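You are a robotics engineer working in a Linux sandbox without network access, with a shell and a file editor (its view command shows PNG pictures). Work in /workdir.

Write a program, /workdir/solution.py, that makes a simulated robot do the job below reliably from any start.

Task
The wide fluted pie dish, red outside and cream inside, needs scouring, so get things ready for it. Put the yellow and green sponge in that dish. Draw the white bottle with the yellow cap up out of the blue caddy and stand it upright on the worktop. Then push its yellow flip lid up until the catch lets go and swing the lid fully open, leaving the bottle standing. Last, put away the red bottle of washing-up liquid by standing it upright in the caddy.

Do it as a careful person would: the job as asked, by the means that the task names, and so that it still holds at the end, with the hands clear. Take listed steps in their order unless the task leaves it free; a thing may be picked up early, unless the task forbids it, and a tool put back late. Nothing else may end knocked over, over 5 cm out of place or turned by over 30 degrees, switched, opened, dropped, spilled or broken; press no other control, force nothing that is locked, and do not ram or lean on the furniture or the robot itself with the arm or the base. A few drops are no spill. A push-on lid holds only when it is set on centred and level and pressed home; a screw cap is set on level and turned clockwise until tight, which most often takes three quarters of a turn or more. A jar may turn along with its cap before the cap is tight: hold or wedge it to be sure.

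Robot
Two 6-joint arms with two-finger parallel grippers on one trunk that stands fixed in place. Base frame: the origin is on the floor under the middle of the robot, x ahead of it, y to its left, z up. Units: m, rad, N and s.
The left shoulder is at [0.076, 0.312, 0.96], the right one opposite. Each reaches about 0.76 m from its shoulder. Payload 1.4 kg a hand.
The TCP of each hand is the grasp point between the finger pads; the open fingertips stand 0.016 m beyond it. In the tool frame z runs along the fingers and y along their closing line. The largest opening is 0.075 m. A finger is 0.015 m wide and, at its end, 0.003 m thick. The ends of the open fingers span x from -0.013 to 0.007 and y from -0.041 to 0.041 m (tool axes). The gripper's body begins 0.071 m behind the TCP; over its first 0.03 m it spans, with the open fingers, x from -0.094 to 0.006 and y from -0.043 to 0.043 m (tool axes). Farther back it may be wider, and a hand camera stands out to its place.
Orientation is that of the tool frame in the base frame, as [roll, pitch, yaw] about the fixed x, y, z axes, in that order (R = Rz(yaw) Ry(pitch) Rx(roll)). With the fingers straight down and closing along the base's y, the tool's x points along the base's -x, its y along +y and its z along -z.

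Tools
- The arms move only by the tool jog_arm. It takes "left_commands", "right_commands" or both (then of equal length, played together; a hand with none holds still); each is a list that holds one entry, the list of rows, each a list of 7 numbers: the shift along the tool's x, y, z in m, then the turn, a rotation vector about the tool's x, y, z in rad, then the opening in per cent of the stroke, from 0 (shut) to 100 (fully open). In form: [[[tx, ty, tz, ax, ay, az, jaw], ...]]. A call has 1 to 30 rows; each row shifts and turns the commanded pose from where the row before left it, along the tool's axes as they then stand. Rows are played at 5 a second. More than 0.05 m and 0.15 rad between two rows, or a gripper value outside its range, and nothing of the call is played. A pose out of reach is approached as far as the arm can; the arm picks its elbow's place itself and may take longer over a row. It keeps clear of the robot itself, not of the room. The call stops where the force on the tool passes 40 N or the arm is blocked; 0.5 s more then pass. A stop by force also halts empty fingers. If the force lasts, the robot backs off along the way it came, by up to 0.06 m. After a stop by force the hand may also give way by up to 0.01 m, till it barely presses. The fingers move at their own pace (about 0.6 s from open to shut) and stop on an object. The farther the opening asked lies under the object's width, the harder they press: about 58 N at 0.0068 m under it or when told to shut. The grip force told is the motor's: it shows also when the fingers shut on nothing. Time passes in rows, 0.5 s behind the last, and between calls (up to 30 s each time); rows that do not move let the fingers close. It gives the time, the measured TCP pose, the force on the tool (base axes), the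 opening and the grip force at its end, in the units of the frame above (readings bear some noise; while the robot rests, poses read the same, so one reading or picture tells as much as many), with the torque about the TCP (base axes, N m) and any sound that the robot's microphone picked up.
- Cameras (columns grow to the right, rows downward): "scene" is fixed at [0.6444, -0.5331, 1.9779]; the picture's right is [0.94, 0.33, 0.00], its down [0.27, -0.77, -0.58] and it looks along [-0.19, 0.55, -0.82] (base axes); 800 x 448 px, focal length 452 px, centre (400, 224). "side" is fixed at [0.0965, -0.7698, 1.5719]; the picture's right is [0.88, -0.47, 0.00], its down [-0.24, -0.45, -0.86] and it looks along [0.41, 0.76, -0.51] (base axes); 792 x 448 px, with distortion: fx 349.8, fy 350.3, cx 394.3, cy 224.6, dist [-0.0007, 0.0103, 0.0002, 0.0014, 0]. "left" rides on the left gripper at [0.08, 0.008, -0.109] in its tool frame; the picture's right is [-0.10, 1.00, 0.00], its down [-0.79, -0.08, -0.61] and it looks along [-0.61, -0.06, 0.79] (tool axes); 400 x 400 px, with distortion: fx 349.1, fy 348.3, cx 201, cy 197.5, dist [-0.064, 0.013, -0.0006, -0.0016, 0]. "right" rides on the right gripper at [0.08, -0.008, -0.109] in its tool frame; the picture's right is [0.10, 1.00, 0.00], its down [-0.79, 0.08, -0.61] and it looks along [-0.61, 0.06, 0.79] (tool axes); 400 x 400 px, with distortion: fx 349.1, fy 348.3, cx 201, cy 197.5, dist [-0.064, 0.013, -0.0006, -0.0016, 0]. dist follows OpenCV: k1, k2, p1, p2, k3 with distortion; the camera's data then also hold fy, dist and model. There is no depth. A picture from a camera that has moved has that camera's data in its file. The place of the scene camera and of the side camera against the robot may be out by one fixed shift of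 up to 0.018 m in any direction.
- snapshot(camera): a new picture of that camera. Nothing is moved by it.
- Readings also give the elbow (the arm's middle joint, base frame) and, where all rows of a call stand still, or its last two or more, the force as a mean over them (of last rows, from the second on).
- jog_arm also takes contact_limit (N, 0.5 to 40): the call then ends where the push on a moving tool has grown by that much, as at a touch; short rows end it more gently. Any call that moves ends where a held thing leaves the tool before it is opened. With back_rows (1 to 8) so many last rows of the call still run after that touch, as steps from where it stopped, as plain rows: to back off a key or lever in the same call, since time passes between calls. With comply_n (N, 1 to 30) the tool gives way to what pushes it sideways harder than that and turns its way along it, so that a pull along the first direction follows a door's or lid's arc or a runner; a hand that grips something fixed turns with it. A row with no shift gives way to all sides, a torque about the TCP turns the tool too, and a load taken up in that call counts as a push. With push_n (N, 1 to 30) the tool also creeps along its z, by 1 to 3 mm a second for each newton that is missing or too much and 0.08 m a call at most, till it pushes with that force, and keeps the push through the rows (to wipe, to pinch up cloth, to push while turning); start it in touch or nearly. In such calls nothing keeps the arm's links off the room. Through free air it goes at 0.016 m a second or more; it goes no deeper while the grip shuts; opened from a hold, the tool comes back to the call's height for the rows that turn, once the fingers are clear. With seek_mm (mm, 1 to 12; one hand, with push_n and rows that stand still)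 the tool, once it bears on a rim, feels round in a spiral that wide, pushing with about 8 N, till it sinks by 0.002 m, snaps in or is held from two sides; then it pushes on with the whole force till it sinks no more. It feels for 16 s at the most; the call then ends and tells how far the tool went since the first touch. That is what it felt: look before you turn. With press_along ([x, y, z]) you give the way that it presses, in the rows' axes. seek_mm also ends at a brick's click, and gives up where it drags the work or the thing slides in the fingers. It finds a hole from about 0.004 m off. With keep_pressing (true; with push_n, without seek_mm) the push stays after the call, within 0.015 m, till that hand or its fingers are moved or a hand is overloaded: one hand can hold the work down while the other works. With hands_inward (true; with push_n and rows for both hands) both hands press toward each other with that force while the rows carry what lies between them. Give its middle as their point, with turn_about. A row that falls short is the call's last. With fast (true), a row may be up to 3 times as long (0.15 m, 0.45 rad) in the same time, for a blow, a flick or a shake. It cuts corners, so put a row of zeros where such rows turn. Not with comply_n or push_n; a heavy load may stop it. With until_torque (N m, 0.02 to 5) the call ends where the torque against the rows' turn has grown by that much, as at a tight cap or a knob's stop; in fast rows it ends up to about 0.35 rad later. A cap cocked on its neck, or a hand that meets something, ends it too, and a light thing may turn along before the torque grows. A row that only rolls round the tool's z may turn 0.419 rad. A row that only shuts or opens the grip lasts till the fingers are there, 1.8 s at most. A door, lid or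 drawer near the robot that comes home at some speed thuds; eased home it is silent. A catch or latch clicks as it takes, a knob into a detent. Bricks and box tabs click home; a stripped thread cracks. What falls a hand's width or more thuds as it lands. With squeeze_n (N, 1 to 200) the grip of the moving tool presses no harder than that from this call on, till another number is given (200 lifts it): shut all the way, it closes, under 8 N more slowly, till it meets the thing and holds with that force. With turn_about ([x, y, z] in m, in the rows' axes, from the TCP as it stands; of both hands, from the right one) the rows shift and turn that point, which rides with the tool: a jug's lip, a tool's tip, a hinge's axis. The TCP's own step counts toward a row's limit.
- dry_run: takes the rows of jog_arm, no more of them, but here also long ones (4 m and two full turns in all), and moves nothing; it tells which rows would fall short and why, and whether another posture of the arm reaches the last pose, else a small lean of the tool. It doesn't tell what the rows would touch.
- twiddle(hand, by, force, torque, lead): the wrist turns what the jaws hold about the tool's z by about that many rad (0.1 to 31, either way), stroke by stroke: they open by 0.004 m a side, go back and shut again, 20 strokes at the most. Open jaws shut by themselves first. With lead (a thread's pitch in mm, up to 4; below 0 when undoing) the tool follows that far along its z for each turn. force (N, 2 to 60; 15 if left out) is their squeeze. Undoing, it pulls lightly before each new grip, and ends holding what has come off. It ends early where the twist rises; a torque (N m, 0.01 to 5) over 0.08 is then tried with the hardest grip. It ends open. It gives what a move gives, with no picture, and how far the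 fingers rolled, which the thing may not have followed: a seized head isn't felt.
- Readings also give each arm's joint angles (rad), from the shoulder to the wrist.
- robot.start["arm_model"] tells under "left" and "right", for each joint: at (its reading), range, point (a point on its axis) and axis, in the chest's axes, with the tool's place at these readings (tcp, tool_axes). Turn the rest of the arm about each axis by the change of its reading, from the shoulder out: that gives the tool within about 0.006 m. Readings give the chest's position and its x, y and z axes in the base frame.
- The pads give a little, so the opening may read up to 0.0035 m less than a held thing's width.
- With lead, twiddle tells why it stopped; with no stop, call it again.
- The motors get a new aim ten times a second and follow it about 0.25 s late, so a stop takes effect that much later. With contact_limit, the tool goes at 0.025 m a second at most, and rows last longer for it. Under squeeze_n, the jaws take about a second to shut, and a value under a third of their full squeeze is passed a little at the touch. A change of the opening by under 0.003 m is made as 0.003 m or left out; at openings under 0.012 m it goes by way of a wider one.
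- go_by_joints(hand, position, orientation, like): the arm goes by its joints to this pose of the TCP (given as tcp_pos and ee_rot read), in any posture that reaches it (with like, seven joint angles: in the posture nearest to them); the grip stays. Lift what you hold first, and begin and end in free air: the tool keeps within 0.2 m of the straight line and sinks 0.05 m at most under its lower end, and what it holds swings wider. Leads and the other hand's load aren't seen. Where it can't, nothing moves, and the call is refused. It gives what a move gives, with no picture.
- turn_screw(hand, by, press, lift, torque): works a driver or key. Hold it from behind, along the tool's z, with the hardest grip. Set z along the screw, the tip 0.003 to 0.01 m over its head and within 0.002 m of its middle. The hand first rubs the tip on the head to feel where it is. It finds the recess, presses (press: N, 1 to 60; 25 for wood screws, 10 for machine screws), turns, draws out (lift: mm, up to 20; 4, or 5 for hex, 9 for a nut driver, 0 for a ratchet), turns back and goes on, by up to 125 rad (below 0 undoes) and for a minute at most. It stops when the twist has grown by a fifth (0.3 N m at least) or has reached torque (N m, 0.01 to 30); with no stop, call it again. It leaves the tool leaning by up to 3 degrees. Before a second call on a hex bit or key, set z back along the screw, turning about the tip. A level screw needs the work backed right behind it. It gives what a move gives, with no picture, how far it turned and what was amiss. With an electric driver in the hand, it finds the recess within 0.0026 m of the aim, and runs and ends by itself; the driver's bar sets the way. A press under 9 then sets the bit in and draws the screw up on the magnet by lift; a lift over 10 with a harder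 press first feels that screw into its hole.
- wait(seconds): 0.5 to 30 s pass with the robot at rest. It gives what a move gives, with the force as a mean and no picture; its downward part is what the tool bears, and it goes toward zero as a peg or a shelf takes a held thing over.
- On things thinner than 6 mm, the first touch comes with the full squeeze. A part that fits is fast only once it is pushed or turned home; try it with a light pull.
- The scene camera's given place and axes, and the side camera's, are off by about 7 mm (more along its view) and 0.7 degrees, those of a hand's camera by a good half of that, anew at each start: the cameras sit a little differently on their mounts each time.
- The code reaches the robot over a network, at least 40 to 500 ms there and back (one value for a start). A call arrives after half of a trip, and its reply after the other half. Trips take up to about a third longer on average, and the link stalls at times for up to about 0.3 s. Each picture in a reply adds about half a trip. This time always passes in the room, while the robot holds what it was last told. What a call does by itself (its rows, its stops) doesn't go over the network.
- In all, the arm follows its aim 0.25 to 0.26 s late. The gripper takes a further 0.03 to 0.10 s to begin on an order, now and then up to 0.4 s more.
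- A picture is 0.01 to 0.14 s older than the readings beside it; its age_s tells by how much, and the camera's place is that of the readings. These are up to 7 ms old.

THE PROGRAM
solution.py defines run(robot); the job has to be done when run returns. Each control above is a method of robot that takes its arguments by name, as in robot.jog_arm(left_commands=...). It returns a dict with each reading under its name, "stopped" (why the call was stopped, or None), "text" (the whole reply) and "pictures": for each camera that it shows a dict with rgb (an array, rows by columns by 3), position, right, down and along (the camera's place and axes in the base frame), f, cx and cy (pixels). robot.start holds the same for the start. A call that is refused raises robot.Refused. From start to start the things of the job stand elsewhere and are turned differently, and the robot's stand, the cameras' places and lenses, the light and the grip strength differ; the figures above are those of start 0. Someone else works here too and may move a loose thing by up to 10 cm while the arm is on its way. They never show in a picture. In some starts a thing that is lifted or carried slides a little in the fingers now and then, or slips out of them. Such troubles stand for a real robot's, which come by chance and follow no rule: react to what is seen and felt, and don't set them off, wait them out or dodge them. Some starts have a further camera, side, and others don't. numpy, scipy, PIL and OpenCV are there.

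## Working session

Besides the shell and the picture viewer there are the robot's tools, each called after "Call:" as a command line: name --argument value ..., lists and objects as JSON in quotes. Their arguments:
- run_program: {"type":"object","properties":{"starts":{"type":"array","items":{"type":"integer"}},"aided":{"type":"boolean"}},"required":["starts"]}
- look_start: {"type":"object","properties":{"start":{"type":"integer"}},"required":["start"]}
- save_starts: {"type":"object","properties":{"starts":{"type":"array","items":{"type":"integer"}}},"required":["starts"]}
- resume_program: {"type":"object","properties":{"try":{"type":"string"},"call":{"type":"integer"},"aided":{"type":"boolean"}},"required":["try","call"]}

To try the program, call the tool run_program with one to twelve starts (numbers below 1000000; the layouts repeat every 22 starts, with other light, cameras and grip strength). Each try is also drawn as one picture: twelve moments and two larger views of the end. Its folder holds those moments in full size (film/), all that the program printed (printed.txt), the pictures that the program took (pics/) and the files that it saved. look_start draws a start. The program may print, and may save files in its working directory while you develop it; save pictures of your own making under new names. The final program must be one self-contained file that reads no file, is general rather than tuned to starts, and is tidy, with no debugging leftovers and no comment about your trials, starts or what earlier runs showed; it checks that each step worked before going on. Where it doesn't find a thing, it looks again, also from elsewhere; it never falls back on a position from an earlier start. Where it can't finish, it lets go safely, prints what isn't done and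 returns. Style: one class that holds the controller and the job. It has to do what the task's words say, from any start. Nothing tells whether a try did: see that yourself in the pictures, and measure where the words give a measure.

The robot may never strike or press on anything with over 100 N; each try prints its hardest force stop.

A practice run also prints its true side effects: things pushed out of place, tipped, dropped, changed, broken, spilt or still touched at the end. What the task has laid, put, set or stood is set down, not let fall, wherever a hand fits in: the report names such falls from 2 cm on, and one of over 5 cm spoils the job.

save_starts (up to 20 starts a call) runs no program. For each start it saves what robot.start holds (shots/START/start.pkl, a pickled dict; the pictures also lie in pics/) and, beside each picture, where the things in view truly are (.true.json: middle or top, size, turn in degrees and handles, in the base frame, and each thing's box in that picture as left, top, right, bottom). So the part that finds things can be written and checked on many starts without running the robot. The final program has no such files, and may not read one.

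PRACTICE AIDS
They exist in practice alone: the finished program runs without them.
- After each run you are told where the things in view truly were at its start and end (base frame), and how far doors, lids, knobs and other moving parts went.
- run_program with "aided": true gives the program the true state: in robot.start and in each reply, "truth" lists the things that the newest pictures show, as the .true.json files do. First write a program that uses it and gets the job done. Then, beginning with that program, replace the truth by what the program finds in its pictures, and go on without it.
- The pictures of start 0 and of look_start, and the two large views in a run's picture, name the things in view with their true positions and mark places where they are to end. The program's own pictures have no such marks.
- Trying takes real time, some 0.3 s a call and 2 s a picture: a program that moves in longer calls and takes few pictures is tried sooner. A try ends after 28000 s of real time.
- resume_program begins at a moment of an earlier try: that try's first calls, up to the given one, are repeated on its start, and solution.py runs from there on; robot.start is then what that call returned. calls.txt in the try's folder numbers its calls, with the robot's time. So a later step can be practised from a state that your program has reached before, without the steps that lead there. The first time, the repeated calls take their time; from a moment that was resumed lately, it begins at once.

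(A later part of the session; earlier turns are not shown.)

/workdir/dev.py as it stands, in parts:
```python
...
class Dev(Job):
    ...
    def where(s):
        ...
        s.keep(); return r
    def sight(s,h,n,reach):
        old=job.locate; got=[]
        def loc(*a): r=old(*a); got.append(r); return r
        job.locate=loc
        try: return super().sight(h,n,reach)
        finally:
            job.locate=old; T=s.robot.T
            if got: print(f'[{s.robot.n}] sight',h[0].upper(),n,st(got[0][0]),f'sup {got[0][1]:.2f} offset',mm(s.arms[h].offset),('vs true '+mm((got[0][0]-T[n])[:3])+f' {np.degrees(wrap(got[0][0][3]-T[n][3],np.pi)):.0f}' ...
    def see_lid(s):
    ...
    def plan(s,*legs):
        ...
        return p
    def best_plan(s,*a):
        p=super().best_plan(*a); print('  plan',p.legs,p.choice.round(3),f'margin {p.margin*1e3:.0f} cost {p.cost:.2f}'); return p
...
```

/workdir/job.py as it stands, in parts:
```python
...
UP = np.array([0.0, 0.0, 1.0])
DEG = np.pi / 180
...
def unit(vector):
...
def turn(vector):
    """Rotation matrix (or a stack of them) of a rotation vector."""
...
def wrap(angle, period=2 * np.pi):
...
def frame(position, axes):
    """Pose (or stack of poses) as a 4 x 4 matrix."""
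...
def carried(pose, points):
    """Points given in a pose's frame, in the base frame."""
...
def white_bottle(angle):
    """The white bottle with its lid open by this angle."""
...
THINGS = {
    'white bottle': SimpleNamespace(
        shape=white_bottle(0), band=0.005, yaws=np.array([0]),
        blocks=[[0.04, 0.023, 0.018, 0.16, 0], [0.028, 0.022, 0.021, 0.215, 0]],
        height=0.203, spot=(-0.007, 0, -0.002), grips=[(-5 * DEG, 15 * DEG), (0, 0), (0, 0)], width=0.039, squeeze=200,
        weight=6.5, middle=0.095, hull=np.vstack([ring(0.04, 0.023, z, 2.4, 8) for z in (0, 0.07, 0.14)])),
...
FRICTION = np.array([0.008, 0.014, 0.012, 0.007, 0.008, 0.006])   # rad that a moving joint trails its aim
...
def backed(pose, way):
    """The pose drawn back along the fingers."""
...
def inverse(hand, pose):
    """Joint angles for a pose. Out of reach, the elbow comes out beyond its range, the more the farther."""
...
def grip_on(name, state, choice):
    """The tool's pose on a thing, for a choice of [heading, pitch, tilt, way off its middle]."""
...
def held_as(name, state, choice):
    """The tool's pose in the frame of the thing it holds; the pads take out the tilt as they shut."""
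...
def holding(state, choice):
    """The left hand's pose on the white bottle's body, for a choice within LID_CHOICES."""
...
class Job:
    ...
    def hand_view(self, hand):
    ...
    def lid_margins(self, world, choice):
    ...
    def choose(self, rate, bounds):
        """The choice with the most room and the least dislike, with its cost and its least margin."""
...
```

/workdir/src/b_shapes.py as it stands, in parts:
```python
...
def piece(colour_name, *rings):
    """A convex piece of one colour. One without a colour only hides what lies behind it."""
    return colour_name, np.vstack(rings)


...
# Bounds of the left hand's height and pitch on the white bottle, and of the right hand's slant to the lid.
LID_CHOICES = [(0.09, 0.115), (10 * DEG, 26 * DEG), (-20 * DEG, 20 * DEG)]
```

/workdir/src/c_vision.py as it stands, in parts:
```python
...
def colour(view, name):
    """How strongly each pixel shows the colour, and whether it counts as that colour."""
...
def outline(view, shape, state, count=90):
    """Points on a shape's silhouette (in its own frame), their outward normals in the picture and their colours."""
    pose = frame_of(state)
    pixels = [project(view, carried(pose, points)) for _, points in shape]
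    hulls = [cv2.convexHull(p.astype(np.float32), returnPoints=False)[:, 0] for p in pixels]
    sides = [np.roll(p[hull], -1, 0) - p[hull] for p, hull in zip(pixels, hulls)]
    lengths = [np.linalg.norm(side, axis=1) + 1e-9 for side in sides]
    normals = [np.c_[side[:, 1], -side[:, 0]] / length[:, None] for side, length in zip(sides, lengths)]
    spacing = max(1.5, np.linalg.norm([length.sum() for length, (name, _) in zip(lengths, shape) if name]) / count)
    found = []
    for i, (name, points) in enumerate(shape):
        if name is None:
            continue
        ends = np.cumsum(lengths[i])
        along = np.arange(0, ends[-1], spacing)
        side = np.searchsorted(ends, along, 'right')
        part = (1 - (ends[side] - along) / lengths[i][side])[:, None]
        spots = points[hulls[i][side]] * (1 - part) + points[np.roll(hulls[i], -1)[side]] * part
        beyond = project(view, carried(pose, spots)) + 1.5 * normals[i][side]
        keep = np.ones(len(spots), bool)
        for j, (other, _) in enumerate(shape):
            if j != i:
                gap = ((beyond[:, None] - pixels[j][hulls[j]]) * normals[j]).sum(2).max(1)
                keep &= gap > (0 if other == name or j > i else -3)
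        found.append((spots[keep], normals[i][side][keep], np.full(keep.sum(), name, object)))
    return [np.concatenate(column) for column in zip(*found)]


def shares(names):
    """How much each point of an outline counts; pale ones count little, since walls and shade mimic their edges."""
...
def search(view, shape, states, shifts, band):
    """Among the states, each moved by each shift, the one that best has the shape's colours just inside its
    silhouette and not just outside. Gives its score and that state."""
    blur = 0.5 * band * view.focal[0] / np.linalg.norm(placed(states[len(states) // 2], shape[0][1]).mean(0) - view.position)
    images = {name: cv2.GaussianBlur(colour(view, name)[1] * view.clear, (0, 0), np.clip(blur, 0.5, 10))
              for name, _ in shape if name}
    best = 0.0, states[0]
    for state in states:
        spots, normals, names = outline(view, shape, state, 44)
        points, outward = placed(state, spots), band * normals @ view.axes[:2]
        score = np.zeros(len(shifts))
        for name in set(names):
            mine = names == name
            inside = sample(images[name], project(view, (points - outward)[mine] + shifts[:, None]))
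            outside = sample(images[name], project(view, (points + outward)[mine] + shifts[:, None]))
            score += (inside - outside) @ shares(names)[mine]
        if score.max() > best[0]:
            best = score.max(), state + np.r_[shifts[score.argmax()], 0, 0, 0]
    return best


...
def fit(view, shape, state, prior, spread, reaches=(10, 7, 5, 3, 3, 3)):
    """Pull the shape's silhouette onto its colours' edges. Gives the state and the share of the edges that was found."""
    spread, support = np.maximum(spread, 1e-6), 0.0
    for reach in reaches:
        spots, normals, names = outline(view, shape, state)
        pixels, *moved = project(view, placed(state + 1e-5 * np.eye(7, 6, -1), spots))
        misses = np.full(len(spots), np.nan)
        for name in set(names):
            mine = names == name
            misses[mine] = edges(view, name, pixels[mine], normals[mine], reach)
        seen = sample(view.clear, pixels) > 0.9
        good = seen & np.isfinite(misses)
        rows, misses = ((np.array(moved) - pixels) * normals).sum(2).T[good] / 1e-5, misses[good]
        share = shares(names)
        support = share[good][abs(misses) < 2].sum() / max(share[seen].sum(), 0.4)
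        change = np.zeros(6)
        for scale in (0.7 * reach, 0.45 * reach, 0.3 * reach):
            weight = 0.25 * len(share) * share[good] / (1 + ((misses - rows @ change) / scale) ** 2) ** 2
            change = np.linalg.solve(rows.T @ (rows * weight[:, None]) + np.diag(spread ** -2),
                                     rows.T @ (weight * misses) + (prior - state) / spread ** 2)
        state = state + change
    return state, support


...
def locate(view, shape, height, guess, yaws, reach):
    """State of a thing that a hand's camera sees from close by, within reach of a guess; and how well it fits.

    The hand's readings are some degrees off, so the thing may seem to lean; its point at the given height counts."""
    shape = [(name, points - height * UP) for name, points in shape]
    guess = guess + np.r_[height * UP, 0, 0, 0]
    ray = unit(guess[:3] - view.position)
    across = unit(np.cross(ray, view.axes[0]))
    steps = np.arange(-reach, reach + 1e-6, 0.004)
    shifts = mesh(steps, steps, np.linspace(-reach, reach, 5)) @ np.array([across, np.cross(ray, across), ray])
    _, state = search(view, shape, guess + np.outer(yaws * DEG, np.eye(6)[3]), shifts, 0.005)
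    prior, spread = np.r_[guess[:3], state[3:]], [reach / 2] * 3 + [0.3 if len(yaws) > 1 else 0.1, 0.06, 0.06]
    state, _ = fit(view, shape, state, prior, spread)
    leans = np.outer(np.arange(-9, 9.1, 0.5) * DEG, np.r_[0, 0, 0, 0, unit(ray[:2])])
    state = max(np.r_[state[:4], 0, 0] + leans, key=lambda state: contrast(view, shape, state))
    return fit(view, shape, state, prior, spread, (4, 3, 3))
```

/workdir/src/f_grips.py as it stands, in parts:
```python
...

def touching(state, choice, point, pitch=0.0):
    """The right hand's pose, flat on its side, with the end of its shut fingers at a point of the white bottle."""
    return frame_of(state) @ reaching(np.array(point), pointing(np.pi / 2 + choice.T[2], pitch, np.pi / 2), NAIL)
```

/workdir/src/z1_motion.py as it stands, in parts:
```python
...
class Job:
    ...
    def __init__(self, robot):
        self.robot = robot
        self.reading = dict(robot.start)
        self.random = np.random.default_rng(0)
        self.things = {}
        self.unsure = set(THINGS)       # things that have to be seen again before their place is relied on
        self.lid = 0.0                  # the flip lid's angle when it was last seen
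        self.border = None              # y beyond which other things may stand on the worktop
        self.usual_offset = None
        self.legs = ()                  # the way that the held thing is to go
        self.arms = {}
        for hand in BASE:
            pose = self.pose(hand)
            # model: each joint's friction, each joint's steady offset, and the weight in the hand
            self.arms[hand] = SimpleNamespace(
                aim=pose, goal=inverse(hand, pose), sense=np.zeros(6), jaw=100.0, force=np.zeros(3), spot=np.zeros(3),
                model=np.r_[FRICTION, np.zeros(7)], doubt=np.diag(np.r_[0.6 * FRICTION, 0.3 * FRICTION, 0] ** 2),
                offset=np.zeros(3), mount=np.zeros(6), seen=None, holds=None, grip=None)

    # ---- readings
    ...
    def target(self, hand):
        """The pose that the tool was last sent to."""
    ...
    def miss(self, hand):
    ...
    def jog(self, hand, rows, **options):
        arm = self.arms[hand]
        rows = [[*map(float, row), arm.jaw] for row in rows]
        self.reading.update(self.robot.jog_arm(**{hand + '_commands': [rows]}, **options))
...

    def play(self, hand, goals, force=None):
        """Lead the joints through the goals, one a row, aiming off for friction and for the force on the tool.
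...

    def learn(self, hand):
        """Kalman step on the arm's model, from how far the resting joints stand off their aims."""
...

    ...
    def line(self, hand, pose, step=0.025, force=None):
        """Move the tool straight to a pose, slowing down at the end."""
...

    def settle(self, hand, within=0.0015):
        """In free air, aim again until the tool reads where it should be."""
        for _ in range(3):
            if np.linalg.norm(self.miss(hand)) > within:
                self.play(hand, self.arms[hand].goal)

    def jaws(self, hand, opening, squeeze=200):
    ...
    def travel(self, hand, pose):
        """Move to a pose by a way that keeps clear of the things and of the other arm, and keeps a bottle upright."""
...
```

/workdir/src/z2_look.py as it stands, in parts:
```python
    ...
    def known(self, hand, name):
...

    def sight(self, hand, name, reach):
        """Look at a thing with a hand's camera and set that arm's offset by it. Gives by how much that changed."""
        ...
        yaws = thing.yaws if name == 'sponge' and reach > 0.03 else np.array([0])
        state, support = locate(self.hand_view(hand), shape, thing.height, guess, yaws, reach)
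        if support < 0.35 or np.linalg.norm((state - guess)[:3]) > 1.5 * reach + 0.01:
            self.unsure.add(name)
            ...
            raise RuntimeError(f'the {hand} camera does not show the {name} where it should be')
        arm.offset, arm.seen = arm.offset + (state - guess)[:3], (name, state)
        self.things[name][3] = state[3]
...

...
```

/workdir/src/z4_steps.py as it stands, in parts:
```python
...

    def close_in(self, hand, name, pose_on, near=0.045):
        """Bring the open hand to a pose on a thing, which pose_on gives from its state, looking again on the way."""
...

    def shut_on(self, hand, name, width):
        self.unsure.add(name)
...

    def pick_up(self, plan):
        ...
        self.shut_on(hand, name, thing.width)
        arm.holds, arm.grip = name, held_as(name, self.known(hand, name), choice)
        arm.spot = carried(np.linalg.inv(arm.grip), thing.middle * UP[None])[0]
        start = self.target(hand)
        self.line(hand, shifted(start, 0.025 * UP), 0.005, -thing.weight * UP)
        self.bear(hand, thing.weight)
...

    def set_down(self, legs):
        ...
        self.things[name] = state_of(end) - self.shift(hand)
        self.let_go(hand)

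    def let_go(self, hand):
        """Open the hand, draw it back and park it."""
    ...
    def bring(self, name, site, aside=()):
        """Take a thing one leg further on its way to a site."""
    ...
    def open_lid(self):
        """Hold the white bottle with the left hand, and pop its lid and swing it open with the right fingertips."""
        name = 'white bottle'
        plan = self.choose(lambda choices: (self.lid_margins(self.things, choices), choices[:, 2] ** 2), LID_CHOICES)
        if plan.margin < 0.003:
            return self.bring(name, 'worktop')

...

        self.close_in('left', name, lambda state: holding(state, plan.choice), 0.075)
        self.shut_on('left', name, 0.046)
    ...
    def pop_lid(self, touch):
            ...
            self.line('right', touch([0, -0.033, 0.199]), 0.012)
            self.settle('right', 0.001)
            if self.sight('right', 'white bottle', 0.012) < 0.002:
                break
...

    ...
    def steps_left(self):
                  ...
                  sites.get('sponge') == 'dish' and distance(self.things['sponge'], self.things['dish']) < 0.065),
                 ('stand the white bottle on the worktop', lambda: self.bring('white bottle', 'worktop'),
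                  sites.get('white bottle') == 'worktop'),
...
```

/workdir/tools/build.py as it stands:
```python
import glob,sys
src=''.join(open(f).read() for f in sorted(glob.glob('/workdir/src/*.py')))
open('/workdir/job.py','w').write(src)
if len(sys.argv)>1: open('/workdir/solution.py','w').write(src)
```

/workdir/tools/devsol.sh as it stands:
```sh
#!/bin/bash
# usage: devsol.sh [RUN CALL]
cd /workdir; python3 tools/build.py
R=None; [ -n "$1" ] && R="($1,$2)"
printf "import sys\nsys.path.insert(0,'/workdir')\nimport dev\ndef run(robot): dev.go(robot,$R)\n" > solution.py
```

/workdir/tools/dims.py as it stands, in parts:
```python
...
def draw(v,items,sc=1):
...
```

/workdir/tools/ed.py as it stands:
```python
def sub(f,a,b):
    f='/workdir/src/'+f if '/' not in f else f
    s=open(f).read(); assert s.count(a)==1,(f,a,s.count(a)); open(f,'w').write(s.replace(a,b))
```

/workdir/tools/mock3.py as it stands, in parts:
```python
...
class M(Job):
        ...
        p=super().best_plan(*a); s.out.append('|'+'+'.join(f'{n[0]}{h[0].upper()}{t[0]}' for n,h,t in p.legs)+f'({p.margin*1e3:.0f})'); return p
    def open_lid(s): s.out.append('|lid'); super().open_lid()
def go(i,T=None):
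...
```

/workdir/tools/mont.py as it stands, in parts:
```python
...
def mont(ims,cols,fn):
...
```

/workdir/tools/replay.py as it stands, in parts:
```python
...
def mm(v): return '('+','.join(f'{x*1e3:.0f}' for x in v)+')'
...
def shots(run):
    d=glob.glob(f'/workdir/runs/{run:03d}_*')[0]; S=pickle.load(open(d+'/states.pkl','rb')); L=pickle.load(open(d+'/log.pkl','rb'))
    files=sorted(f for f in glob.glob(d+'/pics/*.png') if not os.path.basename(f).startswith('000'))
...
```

```bash
cd /workdir; python3 - <<'E'
import sys; sys.path.insert(0,'tools')
from ed import sub
f='c_vision.py'
sub(f,'''        share = shares(names)
        support = share[good][abs(misses) < 2].sum() / max(share[seen].sum(), 0.4)
''','''        main, share = names == shape[0][0], len(names) * shares(names)[good]
        support = (abs(misses[main[good]]) < 2).sum() / max((seen & main).sum(), 0.4 * main.sum(), 1)
''')
sub(f,"weight = 0.25 * len(share) * share[good] / (1","weight = 0.25 * share / (1")
sub(f,'''Gives the state and the share of the edges that was found."""''','''Gives the state, and which share of its first colour's
    edges was found."""''')
sub(f,'''    return fit(view, shape, state, prior, spread, (4, 3, 3))
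''','''    state, support = fit(view, shape, state, prior, spread, (4, 3, 3))
    return np.r_[state[:3] - height * UP, guess[3] + wrap(state[3] - guess[3], np.pi), state[4:]], support
''')
sub(f,'''        if name is None:
            continue
''','')
sub(f,"np.linalg.norm([length.sum() for length, (name, _) in zip(lengths, shape) if name])","np.linalg.norm([length.sum() for length in lengths])")
sub(f,"for name, _ in shape if name}","for name, _ in shape}")
sub(f,"The hand's readings are some degrees off, so the thing may seem to lean; its point at the given height counts.","The hand's readings are some degrees off, so the thing seems to lean: here, about its point at the given height.")
sub('b_shapes.py','"""A convex piece of one colour. One without a colour only hides what lies behind it."""','"""A convex piece of one colour."""')
sub('b_shapes.py',"LID_CHOICES = [(0.09, 0.115), (10 * DEG, 26 * DEG), (-20 * DEG, 20 * DEG)]","LID_CHOICES = [(0.1, 0.13), (2 * DEG, 18 * DEG), (0, 24 * DEG)]")
f='z2_look.py'
sub(f,"def sight(self, hand, name, reach):","def sight(self, hand, name, reach, height=None):")
sub(f,"shape, thing.height, guess","shape, height or thing.height, guess")
sub(f,"if support < 0.35 or","if support < 0.3 or")
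sub(f,"arm.offset, arm.seen = arm.offset + (state - guess)[:3], (name, state)","arm.offset, arm.lean, arm.seen = arm.offset + (state - guess)[:3], np.r_[state[4:], 0], (name, state)")
f='z1_motion.py'
sub(f,'''            # model: each joint's friction, each joint's steady offset, and the weight in the hand
            self.arms[hand] = SimpleNamespace(
                aim=pose, goal=inverse(hand, pose), sense=np.zeros(6), jaw=100.0, force=np.zeros(3), spot=np.zeros(3),
                model=np.r_[FRICTION, np.zeros(7)], doubt=np.diag(np.r_[0.6 * FRICTION, 0.3 * FRICTION, 0] ** 2),
                offset=np.zeros(3), mount=np.zeros(6), seen=None, holds=None, grip=None)
''','''            self.arms[hand] = SimpleNamespace(
                aim=pose, goal=inverse(hand, pose), sense=np.zeros(6), jaw=100.0, force=np.zeros(3), spot=np.zeros(3),
                offset=np.zeros(3), lean=np.zeros(3), mount=np.zeros(6), seen=None, holds=None, grip=None)
            self.forget(hand)
''')
sub(f,'''    def learn(self, hand):''','''    def forget(self, hand):
        """Start the arm's model afresh: each joint's friction, each joint's steady offset, and the weight in the hand."""
        arm = self.arms[hand]
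        arm.model, arm.doubt = np.r_[FRICTION, np.zeros(7)], np.diag(np.r_[0.6 * FRICTION, 0.3 * FRICTION, 0] ** 2)

    def learn(self, hand):''')
sub(f,'''    def settle(self, hand, within=0.0015):
        """In free air, aim again until the tool reads where it should be."""
        for _ in range(3):
            if np.linalg.norm(self.miss(hand)) > within:
                self.play(hand, self.arms[hand].goal)
''','''    def settle(self, hand, within):
        """In free air, aim again until the tool reads where it should be."""
        for _ in range(2):
            if np.linalg.norm(self.miss(hand)) > within:
                self.play(hand, self.arms[hand].goal)
        if np.linalg.norm(self.miss(hand)) > 4 * within:
            raise RuntimeError(f'something is in the way of the {hand} arm')
''')
f='z4_steps.py'
s=open('src/'+f).read(); a=s.index("    def close_in"); b=s.index("    def shut_on")
open('src/'+f,'w').write(s[:a]+'''    def close_in(self, hand, name, pose_on, near=0.045, height=None):
        """Bring the open hand to a pose on a thing, which pose_on gives from its state, looking again on the way."""
        arm = self.arms[hand]

        def wanted():
            pose = pose_on(self.known(hand, name))
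            ahead = unit(np.cross(pose[:3, 1], UP))
            return frame(pose[:3, 3], turn(ahead * (arm.lean @ ahead)) @ pose[:3, :3])

        arm.lean = np.zeros(3)
        self.travel(hand, backed(wanted(), near + 0.05))
        if self.sight(hand, name, 0.06, height) > 0.03:
            raise RuntimeError(f'the {name} is not where it was expected')
        for _ in range(3):
            self.line(hand, backed(wanted(), near))
            if self.sight(hand, name, 0.025, height) < 0.008:
                break
        self.line(hand, wanted(), 0.012, np.zeros(3))
        if np.linalg.norm(self.miss(hand)[:2]) > 0.012:
            raise RuntimeError(f'the {hand} hand does not get to the {name}')
        arm.seen = None

'''+s[b:])
sub(f,'''        arm.holds, arm.grip = name, held_as(name, self.known(hand, name), choice)
        arm.spot = carried(np.linalg.inv(arm.grip), thing.middle * UP[None])[0]
        start = self.target(hand)
''','''        start, state = self.target(hand), self.known(hand, name)
        arm.holds, arm.grip = name, held_as(name, state, choice) @ np.linalg.inv(grip_on(name, state, choice)) @ start
        arm.spot = carried(np.linalg.inv(arm.grip), thing.middle * UP[None])[0]
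''')
sub(f,"lambda state: holding(state, plan.choice), 0.075)","lambda state: holding(state, plan.choice), 0.075, plan.choice[0])")
sub(f,"lambda choices: (self.lid_margins(self.things, choices), choices[:, 2] ** 2), LID_CHOICES)","lambda choices: (self.lid_margins(self.things, choices), 2 * (choices[:, 1] - choices[:, 2])), LID_CHOICES)")
sub(f,"self.settle('right', 0.001)","self.settle('right', 0.002)")
sub(f,"0.012) < 0.002:","0.012) < 0.004:")
sub(f,'''            arm = self.arms[hand]
            if arm.holds and''','''            arm = self.arms[hand]
            if arm.holds and''')
sub(f,'''            else:
                self.let_go(hand)
''','''            else:
                self.forget(hand)
                self.let_go(hand)
''')
sub('/workdir/dev.py',"def sight(s,h,n,reach):","def sight(s,h,n,*reach):")
sub('/workdir/dev.py',"super().sight(h,n,reach)","super().sight(h,n,*reach)")
sub('/workdir/dev.py',"f'sup {got[0][1]:.2f} offset'","f'lean {np.degrees(got[0][0][4:]).round(1)} sup {got[0][1]:.2f} offset'")
sub('/workdir/dev.py',"    def best_plan(","    def choose(s,rate,b):\n        p=super().choose(rate,b)\n        if len(b)==3: print('  lid choice',p.choice.round(3),f'margin {p.margin*1e3:.0f}')\n        return p\n    def best_plan(")
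sub('/workdir/tools/mock3.py',"    def open_lid(s)","    def choose(s,rate,b):\n        p=super().choose(rate,b)\n        if len(b)==3: s.out.append(f'[h{p.choice[0]*1e3:.0f} p{p.choice[1]/DEG:.0f} s{p.choice[2]/DEG:.0f} m{p.margin*1e3:.0f} at {s.things[\"white bottle\"][0]:.2f} yaw {s.things[\"white bottle\"][3]/DEG:.0f}]')\n        return p\n    def open_lid(s)")
E
python3 tools/build.py; export OMP_NUM_THREADS=1; (python3 tools/mock3.py 0 11 > /tmp/a.txt 2>&1 &  python3 tools/mock3.py 11 22 > /tmp/b.txt 2>&1; wait); cat /tmp/a.txt /tmp/b.txt
```

```text
0 17s rows 565 calls 70 pics 27 33 33 |sRd(20) 23 27 31 |wLw(18) 58 31 51 |lid [h130 p3 s24 m19 at 0.44 yaw -55] 34 25 28 26 |rRc(28) 51 18 62
1 15s rows 549 calls 70 pics 27 30 30 |sRd(14) 25 38 7 |wLw(26) 58 31 53 |lid [h130 p2 s22 m26 at 0.44 yaw -63] 43 26 29 37 |rLc(33) 63 34 63
2 36s rows 609 calls 83 pics 32 27 27 |rRw+sRd(25) 60 58 61 |sRd(25) 48 47 26 |wLw(20) 58 31 52 |lid [h130 p2 s24 m31 at 0.44 yaw -59] 45 52 54 43 |rRc(25) 39 17 44
3 35s rows 597 calls 83 pics 32 26 26 |rRw+sRd(23) 55 41 60 |sRd(23) 53 43 20 |wLw(31) 59 31 50 |lid [h130 p3 s24 m33 at 0.44 yaw -80] 38 54 55 37 |rLc(23) 70 23 62
4 34s rows 536 calls 70 pics 27 29 29 |sRd(13) 14 31 21 |wLw(10) 59 31 52 |lid [h130 p8 s24 m17 at 0.44 yaw -66] 25 22 25 23 |rLc(33) 52 34 55
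5 22s rows 603 calls 83 pics 32 28 28 |rRw+sRd(25) 70 41 60 |sRd(25) 55 46 26 |wLw(27) 60 31 50 |lid [h130 p2 s24 m32 at 0.44 yaw -82] 32 51 53 36 |rLc(33) 67 34 54
6 13s rows 539 calls 70 pics 27 35 35 |sRd(23) 55 34 20 |wLw(22) 58 31 51 |lid [h130 p2 s24 m20 at 0.44 yaw -61] 43 53 55 40 |rRc(30) 44 17 47
7 15s rows 542 calls 70 pics 27 34 34 |sRd(23) 33 34 20 |wLw(32) 59 31 54 |lid [h130 p3 s24 m31 at 0.44 yaw -83] 31 53 55 37 |rRc(22) 68 28 60
8 28s rows 529 calls 70 pics 27 29 29 |sRd(21) 41 24 43 |wLw(5) 59 31 49 |lid [h130 p4 s11 m10 at 0.44 yaw -89] 13 42 44 12 |rLc(33) 47 28 62
9 12s rows 540 calls 70 pics 27 34 34 |sRd(25) 55 43 26 |wLw(19) 58 31 53 |lid [h130 p2 s24 m28 at 0.44 yaw -59] 28 49 52 33 |rRc(30) 66 34 59
10 28s rows 622 calls 83 pics 32 29 29 |rRw+sRd(23) 70 53 60 |sRd(23) 46 41 21 |wLw(27) 59 31 48 |lid [h130 p2 s24 m32 at 0.44 yaw -82] 32 50 53 36 |rLc(23) 65 23 61
11 15s rows 549 calls 70 pics 27 35 35 |sRd(17) 20 36 26 |wLw(21) 59 31 49 |lid [h130 p2 s24 m32 at 0.44 yaw -67] 40 46 49 36 |rRc(30) 70 34 61
12 16s rows 537 calls 70 pics 27 32 32 |sRd(25) 54 33 26 |wLw(19) 57 31 50 |lid [h130 p2 s22 m23 at 0.44 yaw -52] 41 23 26 32 |rRc(20) 60 24 55
13 15s rows 534 calls 70 pics 27 33 33 |sRd(15) 55 36 11 |wLw(23) 58 31 53 |lid [h130 p2 s24 m22 at 0.44 yaw -63] 40 45 51 38 |rRc(30) 52 19 53
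14 38s rows 610 calls 83 pics 32 22 22 |rRw+sRd(25) 69 49 54 |sRd(25) 55 36 25 |wLw(21) 59 31 49 |lid [h130 p2 s24 m32 at 0.44 yaw -69] 39 43 47 36 |rLc(13) 60 33 63
15 16s rows 530 calls 70 pics 27 34 34 |sRd(26) 30 47 27 |wRw(17) 48 31 54 |lid [h130 p7 s13 m24 at 0.44 yaw -68] 24 28 28 22 |rRc(33) 69 31 63
16 33s rows 538 calls 70 pics 27 34 34 |sRd(14) 51 36 16 |wLw(8) 52 31 50 |lid [h127 p10 s24 m8 at 0.44 yaw -103] 14 43 45 23 |rRc(31) 70 23 62
17 14s rows 532 calls 70 pics 27 31 31 |sRd(17) 51 27 15 |wLw(12) 58 31 51 |lid [h130 p7 s13 m21 at 0.44 yaw -63] 27 56 58 23 |rRc(31) 70 21 61
18 32s rows 591 calls 83 pics 32 30 30 |rRw+sRd(25) 70 42 60 |sRd(25) 53 45 26 |wLw(31) 59 31 52 |lid [h130 p2 s24 m32 at 0.44 yaw -81] 37 54 55 36 |rLc(33) 69 34 57
19 36s rows 633 calls 83 pics 32 34 34 |rRw+sRd(27) 57 37 61 |sRd(27) 36 34 31 |wLw(21) 59 31 50 |lid [h130 p3 s24 m31 at 0.44 yaw -68] 31 44 48 38 |rLc(23) 44 23 60
20 13s rows 518 calls 70 pics 27 30 30 |sLd(16) 50 31 20 |wLw(21) 58 31 53 |lid [h130 p6 s24 m24 at 0.44 yaw -61] 24 27 30 23 |rLc(34) 63 34 63
21 11s rows 538 calls 70 pics 27 33 33 |sRd(26) 38 27 40 |wLw(20) 58 31 52 |lid [h130 p2 s17 m24 at 0.44 yaw -64] 44 57 59 34 |rRc(30) 70 19 54
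```

```bash
cd /workdir; python3 - <<'E'
import sys; sys.path.insert(0,'tools')
from ed import sub
f='z4_steps.py'
sub(f,'''        plan = self.choose(lambda choices: (self.lid_margins(self.things, choices), 2 * (choices[:, 1] - choices[:, 2])), LID_CHOICES)
''','''        plan = self.choose(lambda choices: (self.lid_margins(self.things, choices), lid_dislike(choices)), LID_CHOICES)
''')
sub(f,"lambda: self.bring('white bottle', 'worktop'),","lambda: self.bring('white bottle', 'worktop', ['red bottle']),")
sub(f,"return self.bring(name, 'worktop')","return self.bring(name, 'worktop', ['red bottle'])")
sub('b_shapes.py',"LID_CHOICES = [(0.1, 0.13), (2 * DEG, 18 * DEG), (0, 24 * DEG)]","LID_CHOICES = [(0.11, 0.13), (0, 14 * DEG), (0, 22 * DEG)]")
sub('f_grips.py','''def touching(''','''def lid_dislike(choice):
    """A steep left hand, or a right one with little slant, lets the left hand hide the cap from the right camera."""
    _, pitch, slant = choice.T
    return (pitch / (15 * DEG)) ** 2 + (slant / (14 * DEG) - 1) ** 2


def touching(''')
E
tools/devsol.sh 15 52
```

```text
(no output)
```

Call:
resume_program --try "015_start0" --call 52 --aided true

```text
start 0: the program ran to its end; ended at 212 s after 61 calls; force stops 0; side effects: none; picture: runs/017_start0/film.png
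truly, at the start (base frame, m): sponge middle [0.463, -0.034, 0.939]; pie dish middle [0.662, -0.099, 0.945], turned -92.0 degrees; cream cleaner middle [0.502, 0.15, 1.03], turned -90.0 degrees; main worktop top [0.74, -0.16, 0.923], turned -90.0 degrees; cream cleaner flip lid middle [0.502, 0.15, 1.137], turned to -0.0 degrees (shut 0.0, open 150.0); washing-up liquid middle [0.459, -0.249, 1.035], turned -48.0 degrees; carry caddy middle [0.561, 0.24, 1.028], turned -90.0 degrees; grey-blue bowl middle [0.511, -0.55, 0.965], turned -90.0 degrees; kitchen scale tare button middle [0.65, -0.595, 0.942], slid to -0.0 (shut 0.0, open 0.002)
truly, at the end (base frame, m): sponge middle [0.653, -0.096, 0.946]; pie dish middle [0.662, -0.099, 0.945], turned -92.0 degrees; cream cleaner middle [0.444, -0.087, 1.026], turned -66.0 degrees; main worktop top [0.74, -0.16, 0.923], turned -90.0 degrees; cream cleaner flip lid middle [0.48, -0.071, 1.137], turned to 150.0 degrees (shut 0.0, open 150.0); washing-up liquid middle [0.459, -0.249, 1.035], turned -48.0 degrees; carry caddy middle [0.561, 0.24, 1.028], turned -90.0 degrees; grey-blue bowl middle [0.511, -0.55, 0.965], turned -90.0 degrees; kitchen scale tare button middle [0.65, -0.595, 0.942], slid to -0.0 (shut 0.0, open 0.002); kitchen scale middle [0.736, -0.54, 0.932], turned -90.0 degrees
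truly, parts that move: cream cleaner flip lid turns from 0 (shut) to 150 (open) degrees: -0 at the start, -0 to 150 on the way, 150 at the end; kitchen scale tare button slides from 0 (shut) to 2 (open) mm: -0 at the start, -0 to -0 on the way, -0 at the end; front lid clip turns from 0 (shut) to 90 (open) degrees: 0 at the start, 0 to 0 on the way, 0 at the end
red bottle (0.462,-0.250,0.917,-49) lean [0.6 0.8] sup 0.14 offset (9,-8,1) vs true (3,-1,-6) -1
Trouble: the right camera does not show the red bottle where it should be
[100] 184.1 R jaws (0.075,) gap=75.1 force=0.0 e=(-2,1,2)
[101] 186.6 R recover>let_go>line p=(329,-366,1133) hp=39,4 e=(3,-3,-0) 0.6d aim=(-1,-1,2) w=0.0 gap=75.1
[102] 190.9 R recover>let_go>park>travel>swing p=(267,-299,1188) hp=-0,29 e=(-13,1,8) 1.4d aim=(-1,0,1) w=0.0 gap=75.1
[103] 192.1 L jaws (0.075,) gap=74.5 force=0.0 e=(-2,-0,-1)
[104] survey  unsure [] w(0.446,-0.083,0.923,-68)(2,4) r(0.459,-0.240,0.923,-49)(-0,9) c(0.562,0.254,0.923,-90)(1,14) d(0.661,-0.094,0.923,-90)(-1,5) s(0.653,-0.088,0.931,-171)(0,8)
      TRUE d(0.662,-0.099,0.923,-92) c(0.561,0.240,0.923,-90) w(0.444,-0.087,0.923,-66) r(0.459,-0.249,0.923,-48) s(0.653,-0.096,0.930,-171) tilts [] lid 150.0
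Next: stand the red bottle in the caddy
  plan (('red bottle', 'right', 'caddy'),) [ 0.674  0.074  0.     0.     0.103 -0.066  0.175  0.     0.204] margin 27 cost 0.58
[105] 197.5 R pick_up>close_in>travel>swing p=(400,-311,1116) hp=39,5 e=(5,-5,-11) 1.4d aim=(0,-1,-3) w=0.0 gap=75.1
[106] sight R red bottle (0.463,-0.249,0.918,-50) lean [1.5 1.1] sup 0.17 offset (9,-8,1) vs true (4,-0,-5) -2
Trouble: the right camera does not show the red bottle where it should be
[107] 199.3 R jaws (0.075,) gap=75.1 force=0.1 e=(5,-5,-11)
[108] 201.8 R recover>let_go>line p=(328,-365,1133) hp=38,4 e=(3,-3,-1) 0.5d aim=(-2,-1,3) w=0.0 gap=75.1
[109] 206.0 R recover>let_go>park>travel>swing p=(270,-298,1186) hp=0,30 e=(-10,2,6) 1.1d aim=(-4,0,2) w=0.0 gap=75.1
[110] 207.2 L jaws (0.075,) gap=74.5 force=0.0 e=(-2,-0,-1)
[111] survey  unsure [] w(0.446,-0.083,0.923,-68)(2,4) r(0.459,-0.240,0.923,-49)(-0,9) c(0.562,0.254,0.923,-90)(1,14) d(0.659,-0.091,0.923,-90)(-3,8) s(0.653,-0.088,0.931,-171)(0,8)
      TRUE d(0.662,-0.099,0.923,-92) c(0.561,0.240,0.923,-90) w(0.444,-0.087,0.923,-66) r(0.459,-0.249,0.923,-48) s(0.653,-0.096,0.930,-171) tilts [] lid 150.0
Next: stand the red bottle in the caddy
  plan (('red bottle', 'right', 'caddy'),) [ 0.702  0.084  0.     0.     0.103 -0.066  0.174  0.     0.224] margin 27 cost 0.58
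[112] 212.1 R pick_up>close_in>travel>swing p=(402,-312,1118) hp=40,5 e=(5,-4,-9) 1.4d aim=(-0,-2,-3) w=0.0 gap=75.1
[113] sight R red bottle (0.463,-0.249,0.918,-49) lean [1.1 1.1] sup 0.17 offset (9,-8,1) vs true (4,-0,-5) -1
Trouble: the right camera does not show the red bottle where it should be
too many troubles
```

```bash
cd /workdir; head -60 runs/017_start0/printed.txt | cut -c1-200; python3 tools/pics.py 017 left,right 6 0.7
```

```text
[53] survey  unsure [] w(0.441,-0.078,0.923,-68)(-1,9) r(0.459,-0.240,0.923,-49)(-0,9) c(0.562,0.254,0.923,-90)(1,14) d(0.660,-0.093,0.923,-90)(-2,6) s(0.653,-0.088,0.931,-171)(0,8)
      TRUE d(0.662,-0.099,0.923,-92) c(0.561,0.240,0.923,-90) w(0.442,-0.087,0.923,-66) r(0.459,-0.249,0.923,-48) s(0.653,-0.096,0.930,-171) tilts [] lid -0.0
Next: open the flip lid
  lid choice [0.13  0.091 0.202] margin 22
[54] 104.3 L open_lid>close_in>travel>swing p=(394,45,1054) hp=-68,6 e=(-0,-1,-1) 0.9d aim=(0,-1,-4) w=0.0 gap=75.1
[55] sight L white bottle (0.451,-0.092,0.918,-68) lean [-1.6  4.7] sup 0.82 offset (9,-14,-5) vs true (9,-5,-5) -2
[56] 106.7 L open_lid>close_in>line p=(423,-16,1057) hp=-68,5 e=(2,-1,1) 0.4d aim=(1,-2,-2) w=0.0 gap=75.1
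[57] sight L white bottle (0.451,-0.085,0.914,-67) lean [-0.8  1.5] sup 0.80 offset (10,-6,-9) vs true (9,2,-9) -1
[58] 108.4 L open_lid>close_in>line p=(420,-11,1053) hp=-68,5 e=(0,-2,1) 0.3d aim=(-1,1,3) w=0.0 gap=75.1
[59] sight L white bottle (0.452,-0.081,0.913,-68) lean [0.6 1. ] sup 0.79 offset (10,-2,-10) vs true (10,6,-10) -2
[60] 111.3 L open_lid>close_in>line p=(448,-72,1039) hp=-68,6 e=(-1,1,-5) 0.6d aim=(2,-2,-1) w=0.0 gap=75.1
[61] 112.7 L jaws (0, 200) gap=46.9 force=57.6 e=(-3,-1,-4)
[62] 114.5 R jaws (0,) gap=0.0 force=44.3 e=(-5,1,1)
[63] 118.4 R open_lid>travel>swing p=(348,-124,1125) hp=34,1 e=(1,1,-4) 1.1d aim=(-1,1,-2) w=0.0 gap=0.0
[64] sight R white bottle (0.451,-0.086,0.921,-69) lean [1.  1.9] sup 0.93 offset (10,-8,-2) vs true (5,0,-2) -3
[65] 120.3 R open_lid>line p=(391,-112,1130) hp=33,1 e=(0,-0,-1) 0.6d aim=(2,1,5) w=0.0 gap=0.0
[66] lid 0 true -0.0
[67] 122.1 R open_lid>pop_lid>line p=(406,-105,1119) hp=34,0 e=(-1,1,-0) 0.4d aim=(1,1,4) w=0.0 gap=0.0
[68] sight R white bottle (0.452,-0.086,0.922,-69) lean [1.1 1.8] sup 1.00 offset (10,-8,-1) vs true (6,1,-1) -3
[69] 124.4 R open_lid>pop_lid>line p=(420,-101,1120) hp=32,-0 e=(1,-1,-1) 0.5d aim=(3,1,4) w=0.0 gap=0.0
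[70] 125.8 R open_lid>pop_lid p=(421,-100,1128) hp=32,-0 e=(0,-0,2) 0.4d aim=(-3,1,25) w=0.0 gap=0.0
[71] 127.2 R open_lid>pop_lid p=(421,-100,1129) hp=32,-1 e=(1,-1,3) 0.6d aim=(-5,0,44) w=0.0 gap=0.0
[72] 128.7 R open_lid>pop_lid p=(421,-100,1130) hp=32,-1 e=(1,-1,4) 0.7d aim=(-8,-1,52) w=0.0 gap=0.0
[73] 130.1 R open_lid>pop_lid p=(411,-103,1192) hp=32,-13 e=(-9,-4,66) 12.9d aim=(-1,1,4) w=0.0 gap=0.0
[74] 131.5 R open_lid>pop_lid>line p=(382,-126,1196) hp=32,-13 e=(0,-3,4) 0.7d aim=(-1,-1,-3) w=0.0 gap=0.0
[75] 133.6 R open_lid>line p=(392,-112,1132) hp=32,0 e=(1,-1,-0) 0.2d aim=(0,1,-5) w=0.0 gap=0.0
[76] lid 20 true 26.9
[77] sight R white bottle (0.451,-0.086,0.924,-68) lean [1.  1.7] sup 0.93 offset (9,-8,1) vs true (5,1,1) -2
[78] 136.8 R open_lid>swing_lid>line p=(414,-102,1141) hp=34,10 e=(-0,1,0) 0.4d aim=(0,1,0) w=0.0 gap=0.0
[79] 141.3 R open_lid>swing_lid p=(483,-76,1150) hp=33,23 e=(1,0,8) 1.7d aim=(1,1,-11) w=0.0 gap=0.0
[80] 143.3 R open_lid>swing_lid>line p=(450,-93,1186) hp=33,25 e=(3,-4,0) 0.4d aim=(-4,-1,7) w=0.0 gap=0.0
[81] 145.5 R open_lid>swing_lid>line p=(399,-110,1169) hp=33,-1 e=(-1,-1,5) 1.0d aim=(-2,-1,1) w=0.0 gap=0.0
[82] 146.9 R open_lid>line p=(390,-113,1136) hp=33,-1 e=(-1,-0,2) 0.6d aim=(-1,-1,0) w=0.0 gap=0.0
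[83] lid 150 true 150.0
[84] 148.8 R open_lid>line p=(358,-126,1146) hp=33,-1 e=(0,-0,2) 0.5d aim=(-2,-1,-4) w=0.0 gap=0.0
[85] 152.6 R open_lid>park>travel>swing p=(279,-300,1180) hp=-0,30 e=(-1,0,-0) 0.3d aim=(-3,-2,2) w=0.0 gap=0.0
[86] 154.2 R jaws (0.075,) gap=75.1 force=0.1 e=(-1,-1,0)
[87] 155.6 L jaws (0.075,) gap=74.5 force=0.2 e=(-1,-1,-4)
[88] 158.0 L open_lid>let_go>line p=(412,7,1051) hp=-68,5 e=(-3,-3,-0) 0.4d aim=(-0,3,1) w=0.0 gap=74.5
[89] 162.5 L open_lid>let_go>park>travel>swing p=(279,299,1177) hp=0,30 e=(-1,-1,-3) 0.7d aim=(-3,2,4) w=0.0 gap=74.5
[90] survey  unsure [] w(0.446,-0.083,0.923,-68)(2,4) r(0.459,-0.240,0.923,-50)(-0,9) c(0.562,0.254,0.923,-90)(1,14) d(0.661,-0.093,0.923,-90)(-1,6) s(0.654,-0.088,0.931,-172)(1,8)
      TRUE d(0.662,-0.099,0.923,-92) c(0.561,0.240,0.923,-90) w(0.444,-0.087,0.923,-66) r(0.459,-0.249,0.923,-48) s(0.653,-0.096,0.930,-171) tilts [] lid 150.0
Next: stand the red bottle in the caddy
  plan (('red bottle', 'right', 'caddy'),) [ 0.687  0.104  0.     0.     0.103 -0.064  0.175  0.     0.262] margin 27 cost 0.59
[91] 167.6 R pick_up>close_in>travel>swing p=(397,-309,1128) hp=39,6 e=(1,-2,-2) 0.2d aim=(0,-1,-2) w=0.0 gap=75.1
[92] sight R red bottle (0.462,-0.250,0.918,-49) lean [0.7 2.2] sup 0.21 offset (9,-8,1) vs true (3,-1,-5) -1
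Trouble: the right camera does not show the red bottle where it should be
[93] 169.4 R jaws (0.075,) gap=75.1 force=0.0 e=(1,-2,-2)
[94] 171.8 R recover>let_go>line p=(329,-368,1139) hp=39,6 e=(2,-4,0) 0.3d aim=(-1,0,1) w=0.0 gap=75.1
[95] 176.0 R recover>let_go>park>travel>swing p=(282,-300,1182) hp=0,29 e=(3,0,2) 1.2d aim=(-2,-0,-1) w=0.0 gap=75.1
[96] 177.3 L jaws (0.075,) gap=74.5 force=0.1 e=(-2,-0,-2)
[97] survey  unsure [] w(0.446,-0.083,0.923,-68)(2,4) r(0.459,-0.240,0.923,-49)(-0,9) c(0.562,0.254,0.923,-90)(1,14) d(0.661,-0.094,0.923,-90)(-1,5) s(0.653,-0.088,0.931,-171)(0,8)
      TRUE d(0.662,-0.099,0.923,-92) c(0.561,0.240,0.923,-90) w(0.444,-0.087,0.923,-66) r(0.459,-0.249,0.923,-48) s(0.653,-0.096,0.930,-171) tilts [] lid 150.0
Next: stand the red bottle in the caddy
  plan (('red bottle', 'right', 'caddy'),) [ 0.681  0.073  0.     0.     0.103 -0.066  0.175  0.     0.21 ] margin 27 cost 0.58
[98] 182.4 R pick_up>close_in>travel>swing p=(394,-306,1129) hp=39,4 e=(-2,1,2) 0.7d aim=(-0,-1,-3) w=0.0 gap=75.1
[99] sight R red bottle (0.462,-0.250,0.917,-49) lean [0.6 0.8] sup 0.14 offset (9,-8,1) vs true (3,-1,-6) -1
Trouble: the right camera does not show the red bottle where it should be
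[100] 184.1 R jaws (0.075,) gap=75.1 force=0.0 e=(-2,1,2)
[101] 186.6 R recover>let_go>line p=(329,-366,1133) hp=39,4 e=(3,-3,-0) 0.6d aim=(-1,-1,2) w=0.0 gap=75.1
13
```

View /workdir/view/p.png

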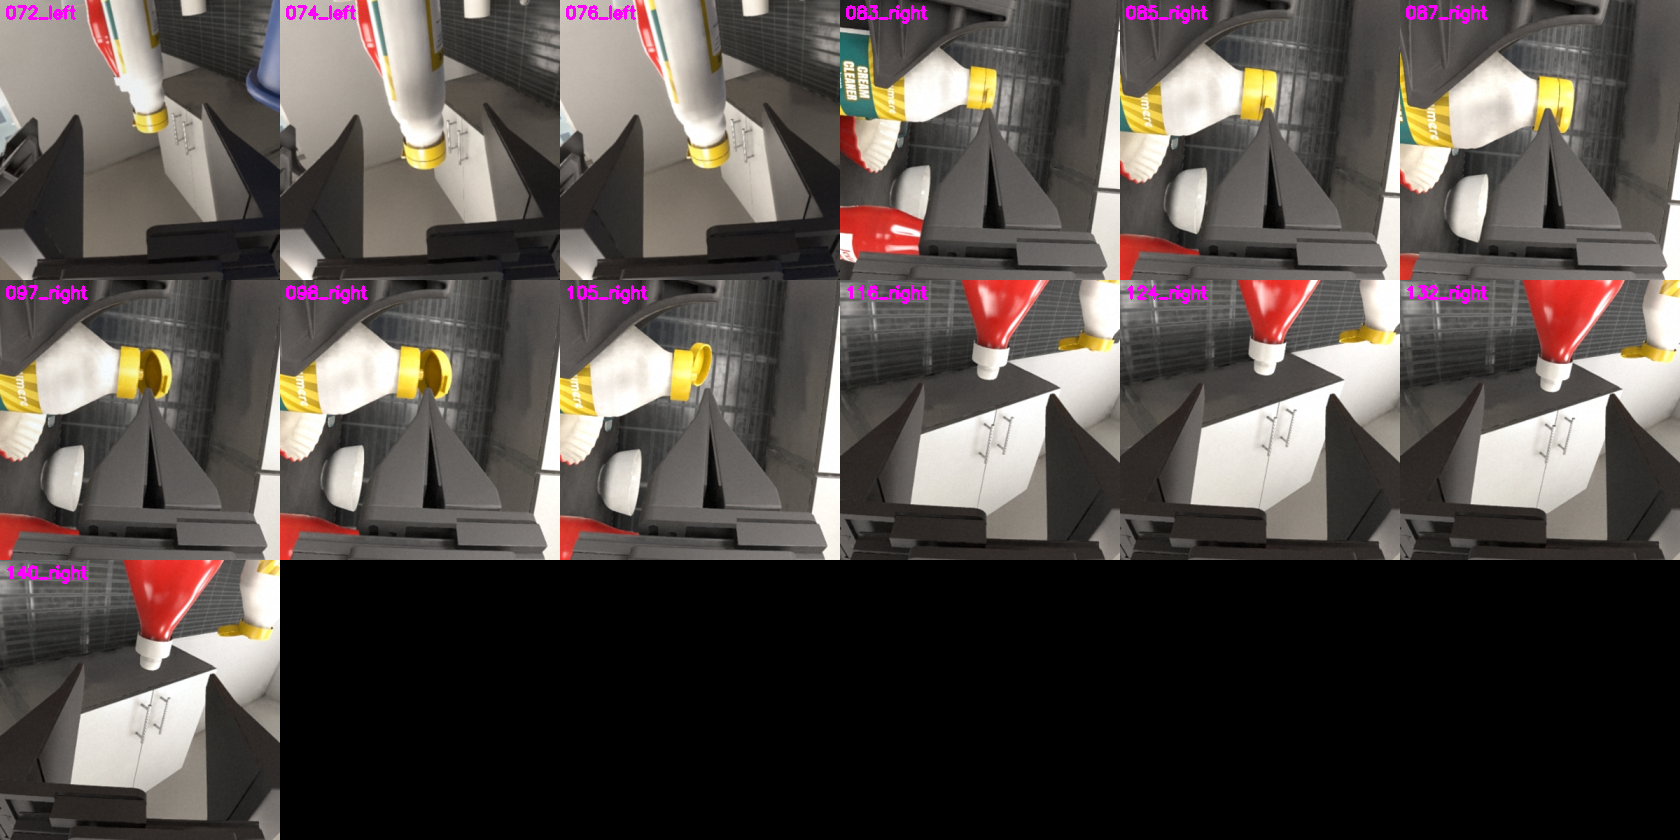

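```bash
cd /workdir; python3 - <<'E'
import sys; sys.path.insert(0,'tools')
from ed import sub
f='c_vision.py'
sub(f,"spacing = max(1.5, np.linalg.norm([length.sum() for length in lengths]) / count)","spacing = np.clip(np.linalg.norm([length.sum() for length in lengths]) / count, 1.5, 400 / count)")
sub(f,'''        main, share = names == shape[0][0], len(names) * shares(names)[good]
        support = (abs(misses[main[good]]) < 2).sum() / max((seen & main).sum(), 0.4 * main.sum(), 1)
''','''        main = names == shape[0][0]
        support = (abs(misses[main[good]]) < 2).sum() / max((seen & main).sum(), min(0.4 * main.sum(), 20), 1)
        share = np.where(names[good] == 'pale', 0.1, 0.25)
''')
sub(f,"weight = 0.25 * share / (1","weight = share / (1")
E
python3 tools/build.py
cat > tools/sights.py <<'E'
"""sights.py RUN [lo hi]: redo all hand sightings of a dev run and draw them"""
from replay import *
run=int(sys.argv[1]); lo,hi=(int(sys.argv[2]),int(sys.argv[3])) if len(sys.argv)>3 else (0,9999)
txt=open(glob.glob(f'/workdir/runs/{run:03d}_*')[0]+'/printed.txt').read(); ims=[]
what={int(a):b for a,b in re.findall(r'\[(\d+)\] sight \w (white bottle|red bottle|sponge|caddy|dish)',txt)}
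for c,cam,j,T,lid in shots(run):
    if c not in what or not lo<=c<=hi: continue
    n=what[c]; v=j.hand_view(cam); th=THINGS[n]; g=j.known(cam,n); t=T.get(n,g); shape=white_bottle(j.lid) if n[0]=='w' else th.shape
    t0=time.time(); s,sup=locate(v,shape,th.height,g,th.yaws if n=='sponge' else np.array([0]),0.04)
    print(c,cam,n,mm((s-t)[:3]),np.degrees(np.r_[wrap(s[3]-t[3],np.pi),s[4:]]).round(1),'roll %.1f'%np.degrees(np.r_[s[4:],0]@j.pose(cam)[:3,2]),f'{sup:.2f} {time.time()-t0:.2f}s')
    im=draw(v,[([(a,b-th.height*UP) for a,b in shape],s+np.r_[0,0,th.height,0,0,0])],1); cv2.putText(im,str(c),(5,390),0,0.7,(255,0,255),2); ims.append(im)
mont(ims,4,'/workdir/view/p.png')
E
python3 tools/sights.py 17
```

```text
55 left white bottle (12,3,-10) [ 0.3 -0.6  5.7] roll -5.5 0.81 0.28s
57 left white bottle (11,3,-9) [ 0.1 -0.6  5.7] roll -5.5 0.87 0.33s
59 left white bottle (11,4,-9) [-0.2 -0.8  5.6] roll -5.4 0.85 0.33s
64 right white bottle (5,-0,-3) [-2.6  1.   2.2] roll 2.1 1.00 0.28s
68 right white bottle (5,1,-1) [-2.3  1.1  2.2] roll 2.2 1.00 0.34s
77 right white bottle (21,4,15) [-3.7 -1.6  0.6] roll -1.1 0.76 0.28s
92 right red bottle (14,10,2) [-2.   1.6  0.9] roll 1.8 0.90 0.44s
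99 right red bottle (9,5,-1) [-1.   1.2  1.6] roll 1.9 0.78 0.47s
106 right red bottle (6,1,-4) [-1.5  1.4  1. ] roll 1.7 0.68 0.45s
113 right red bottle (4,0,-4) [-1.   1.3  1.2] roll 1.7 0.64 0.44s
```

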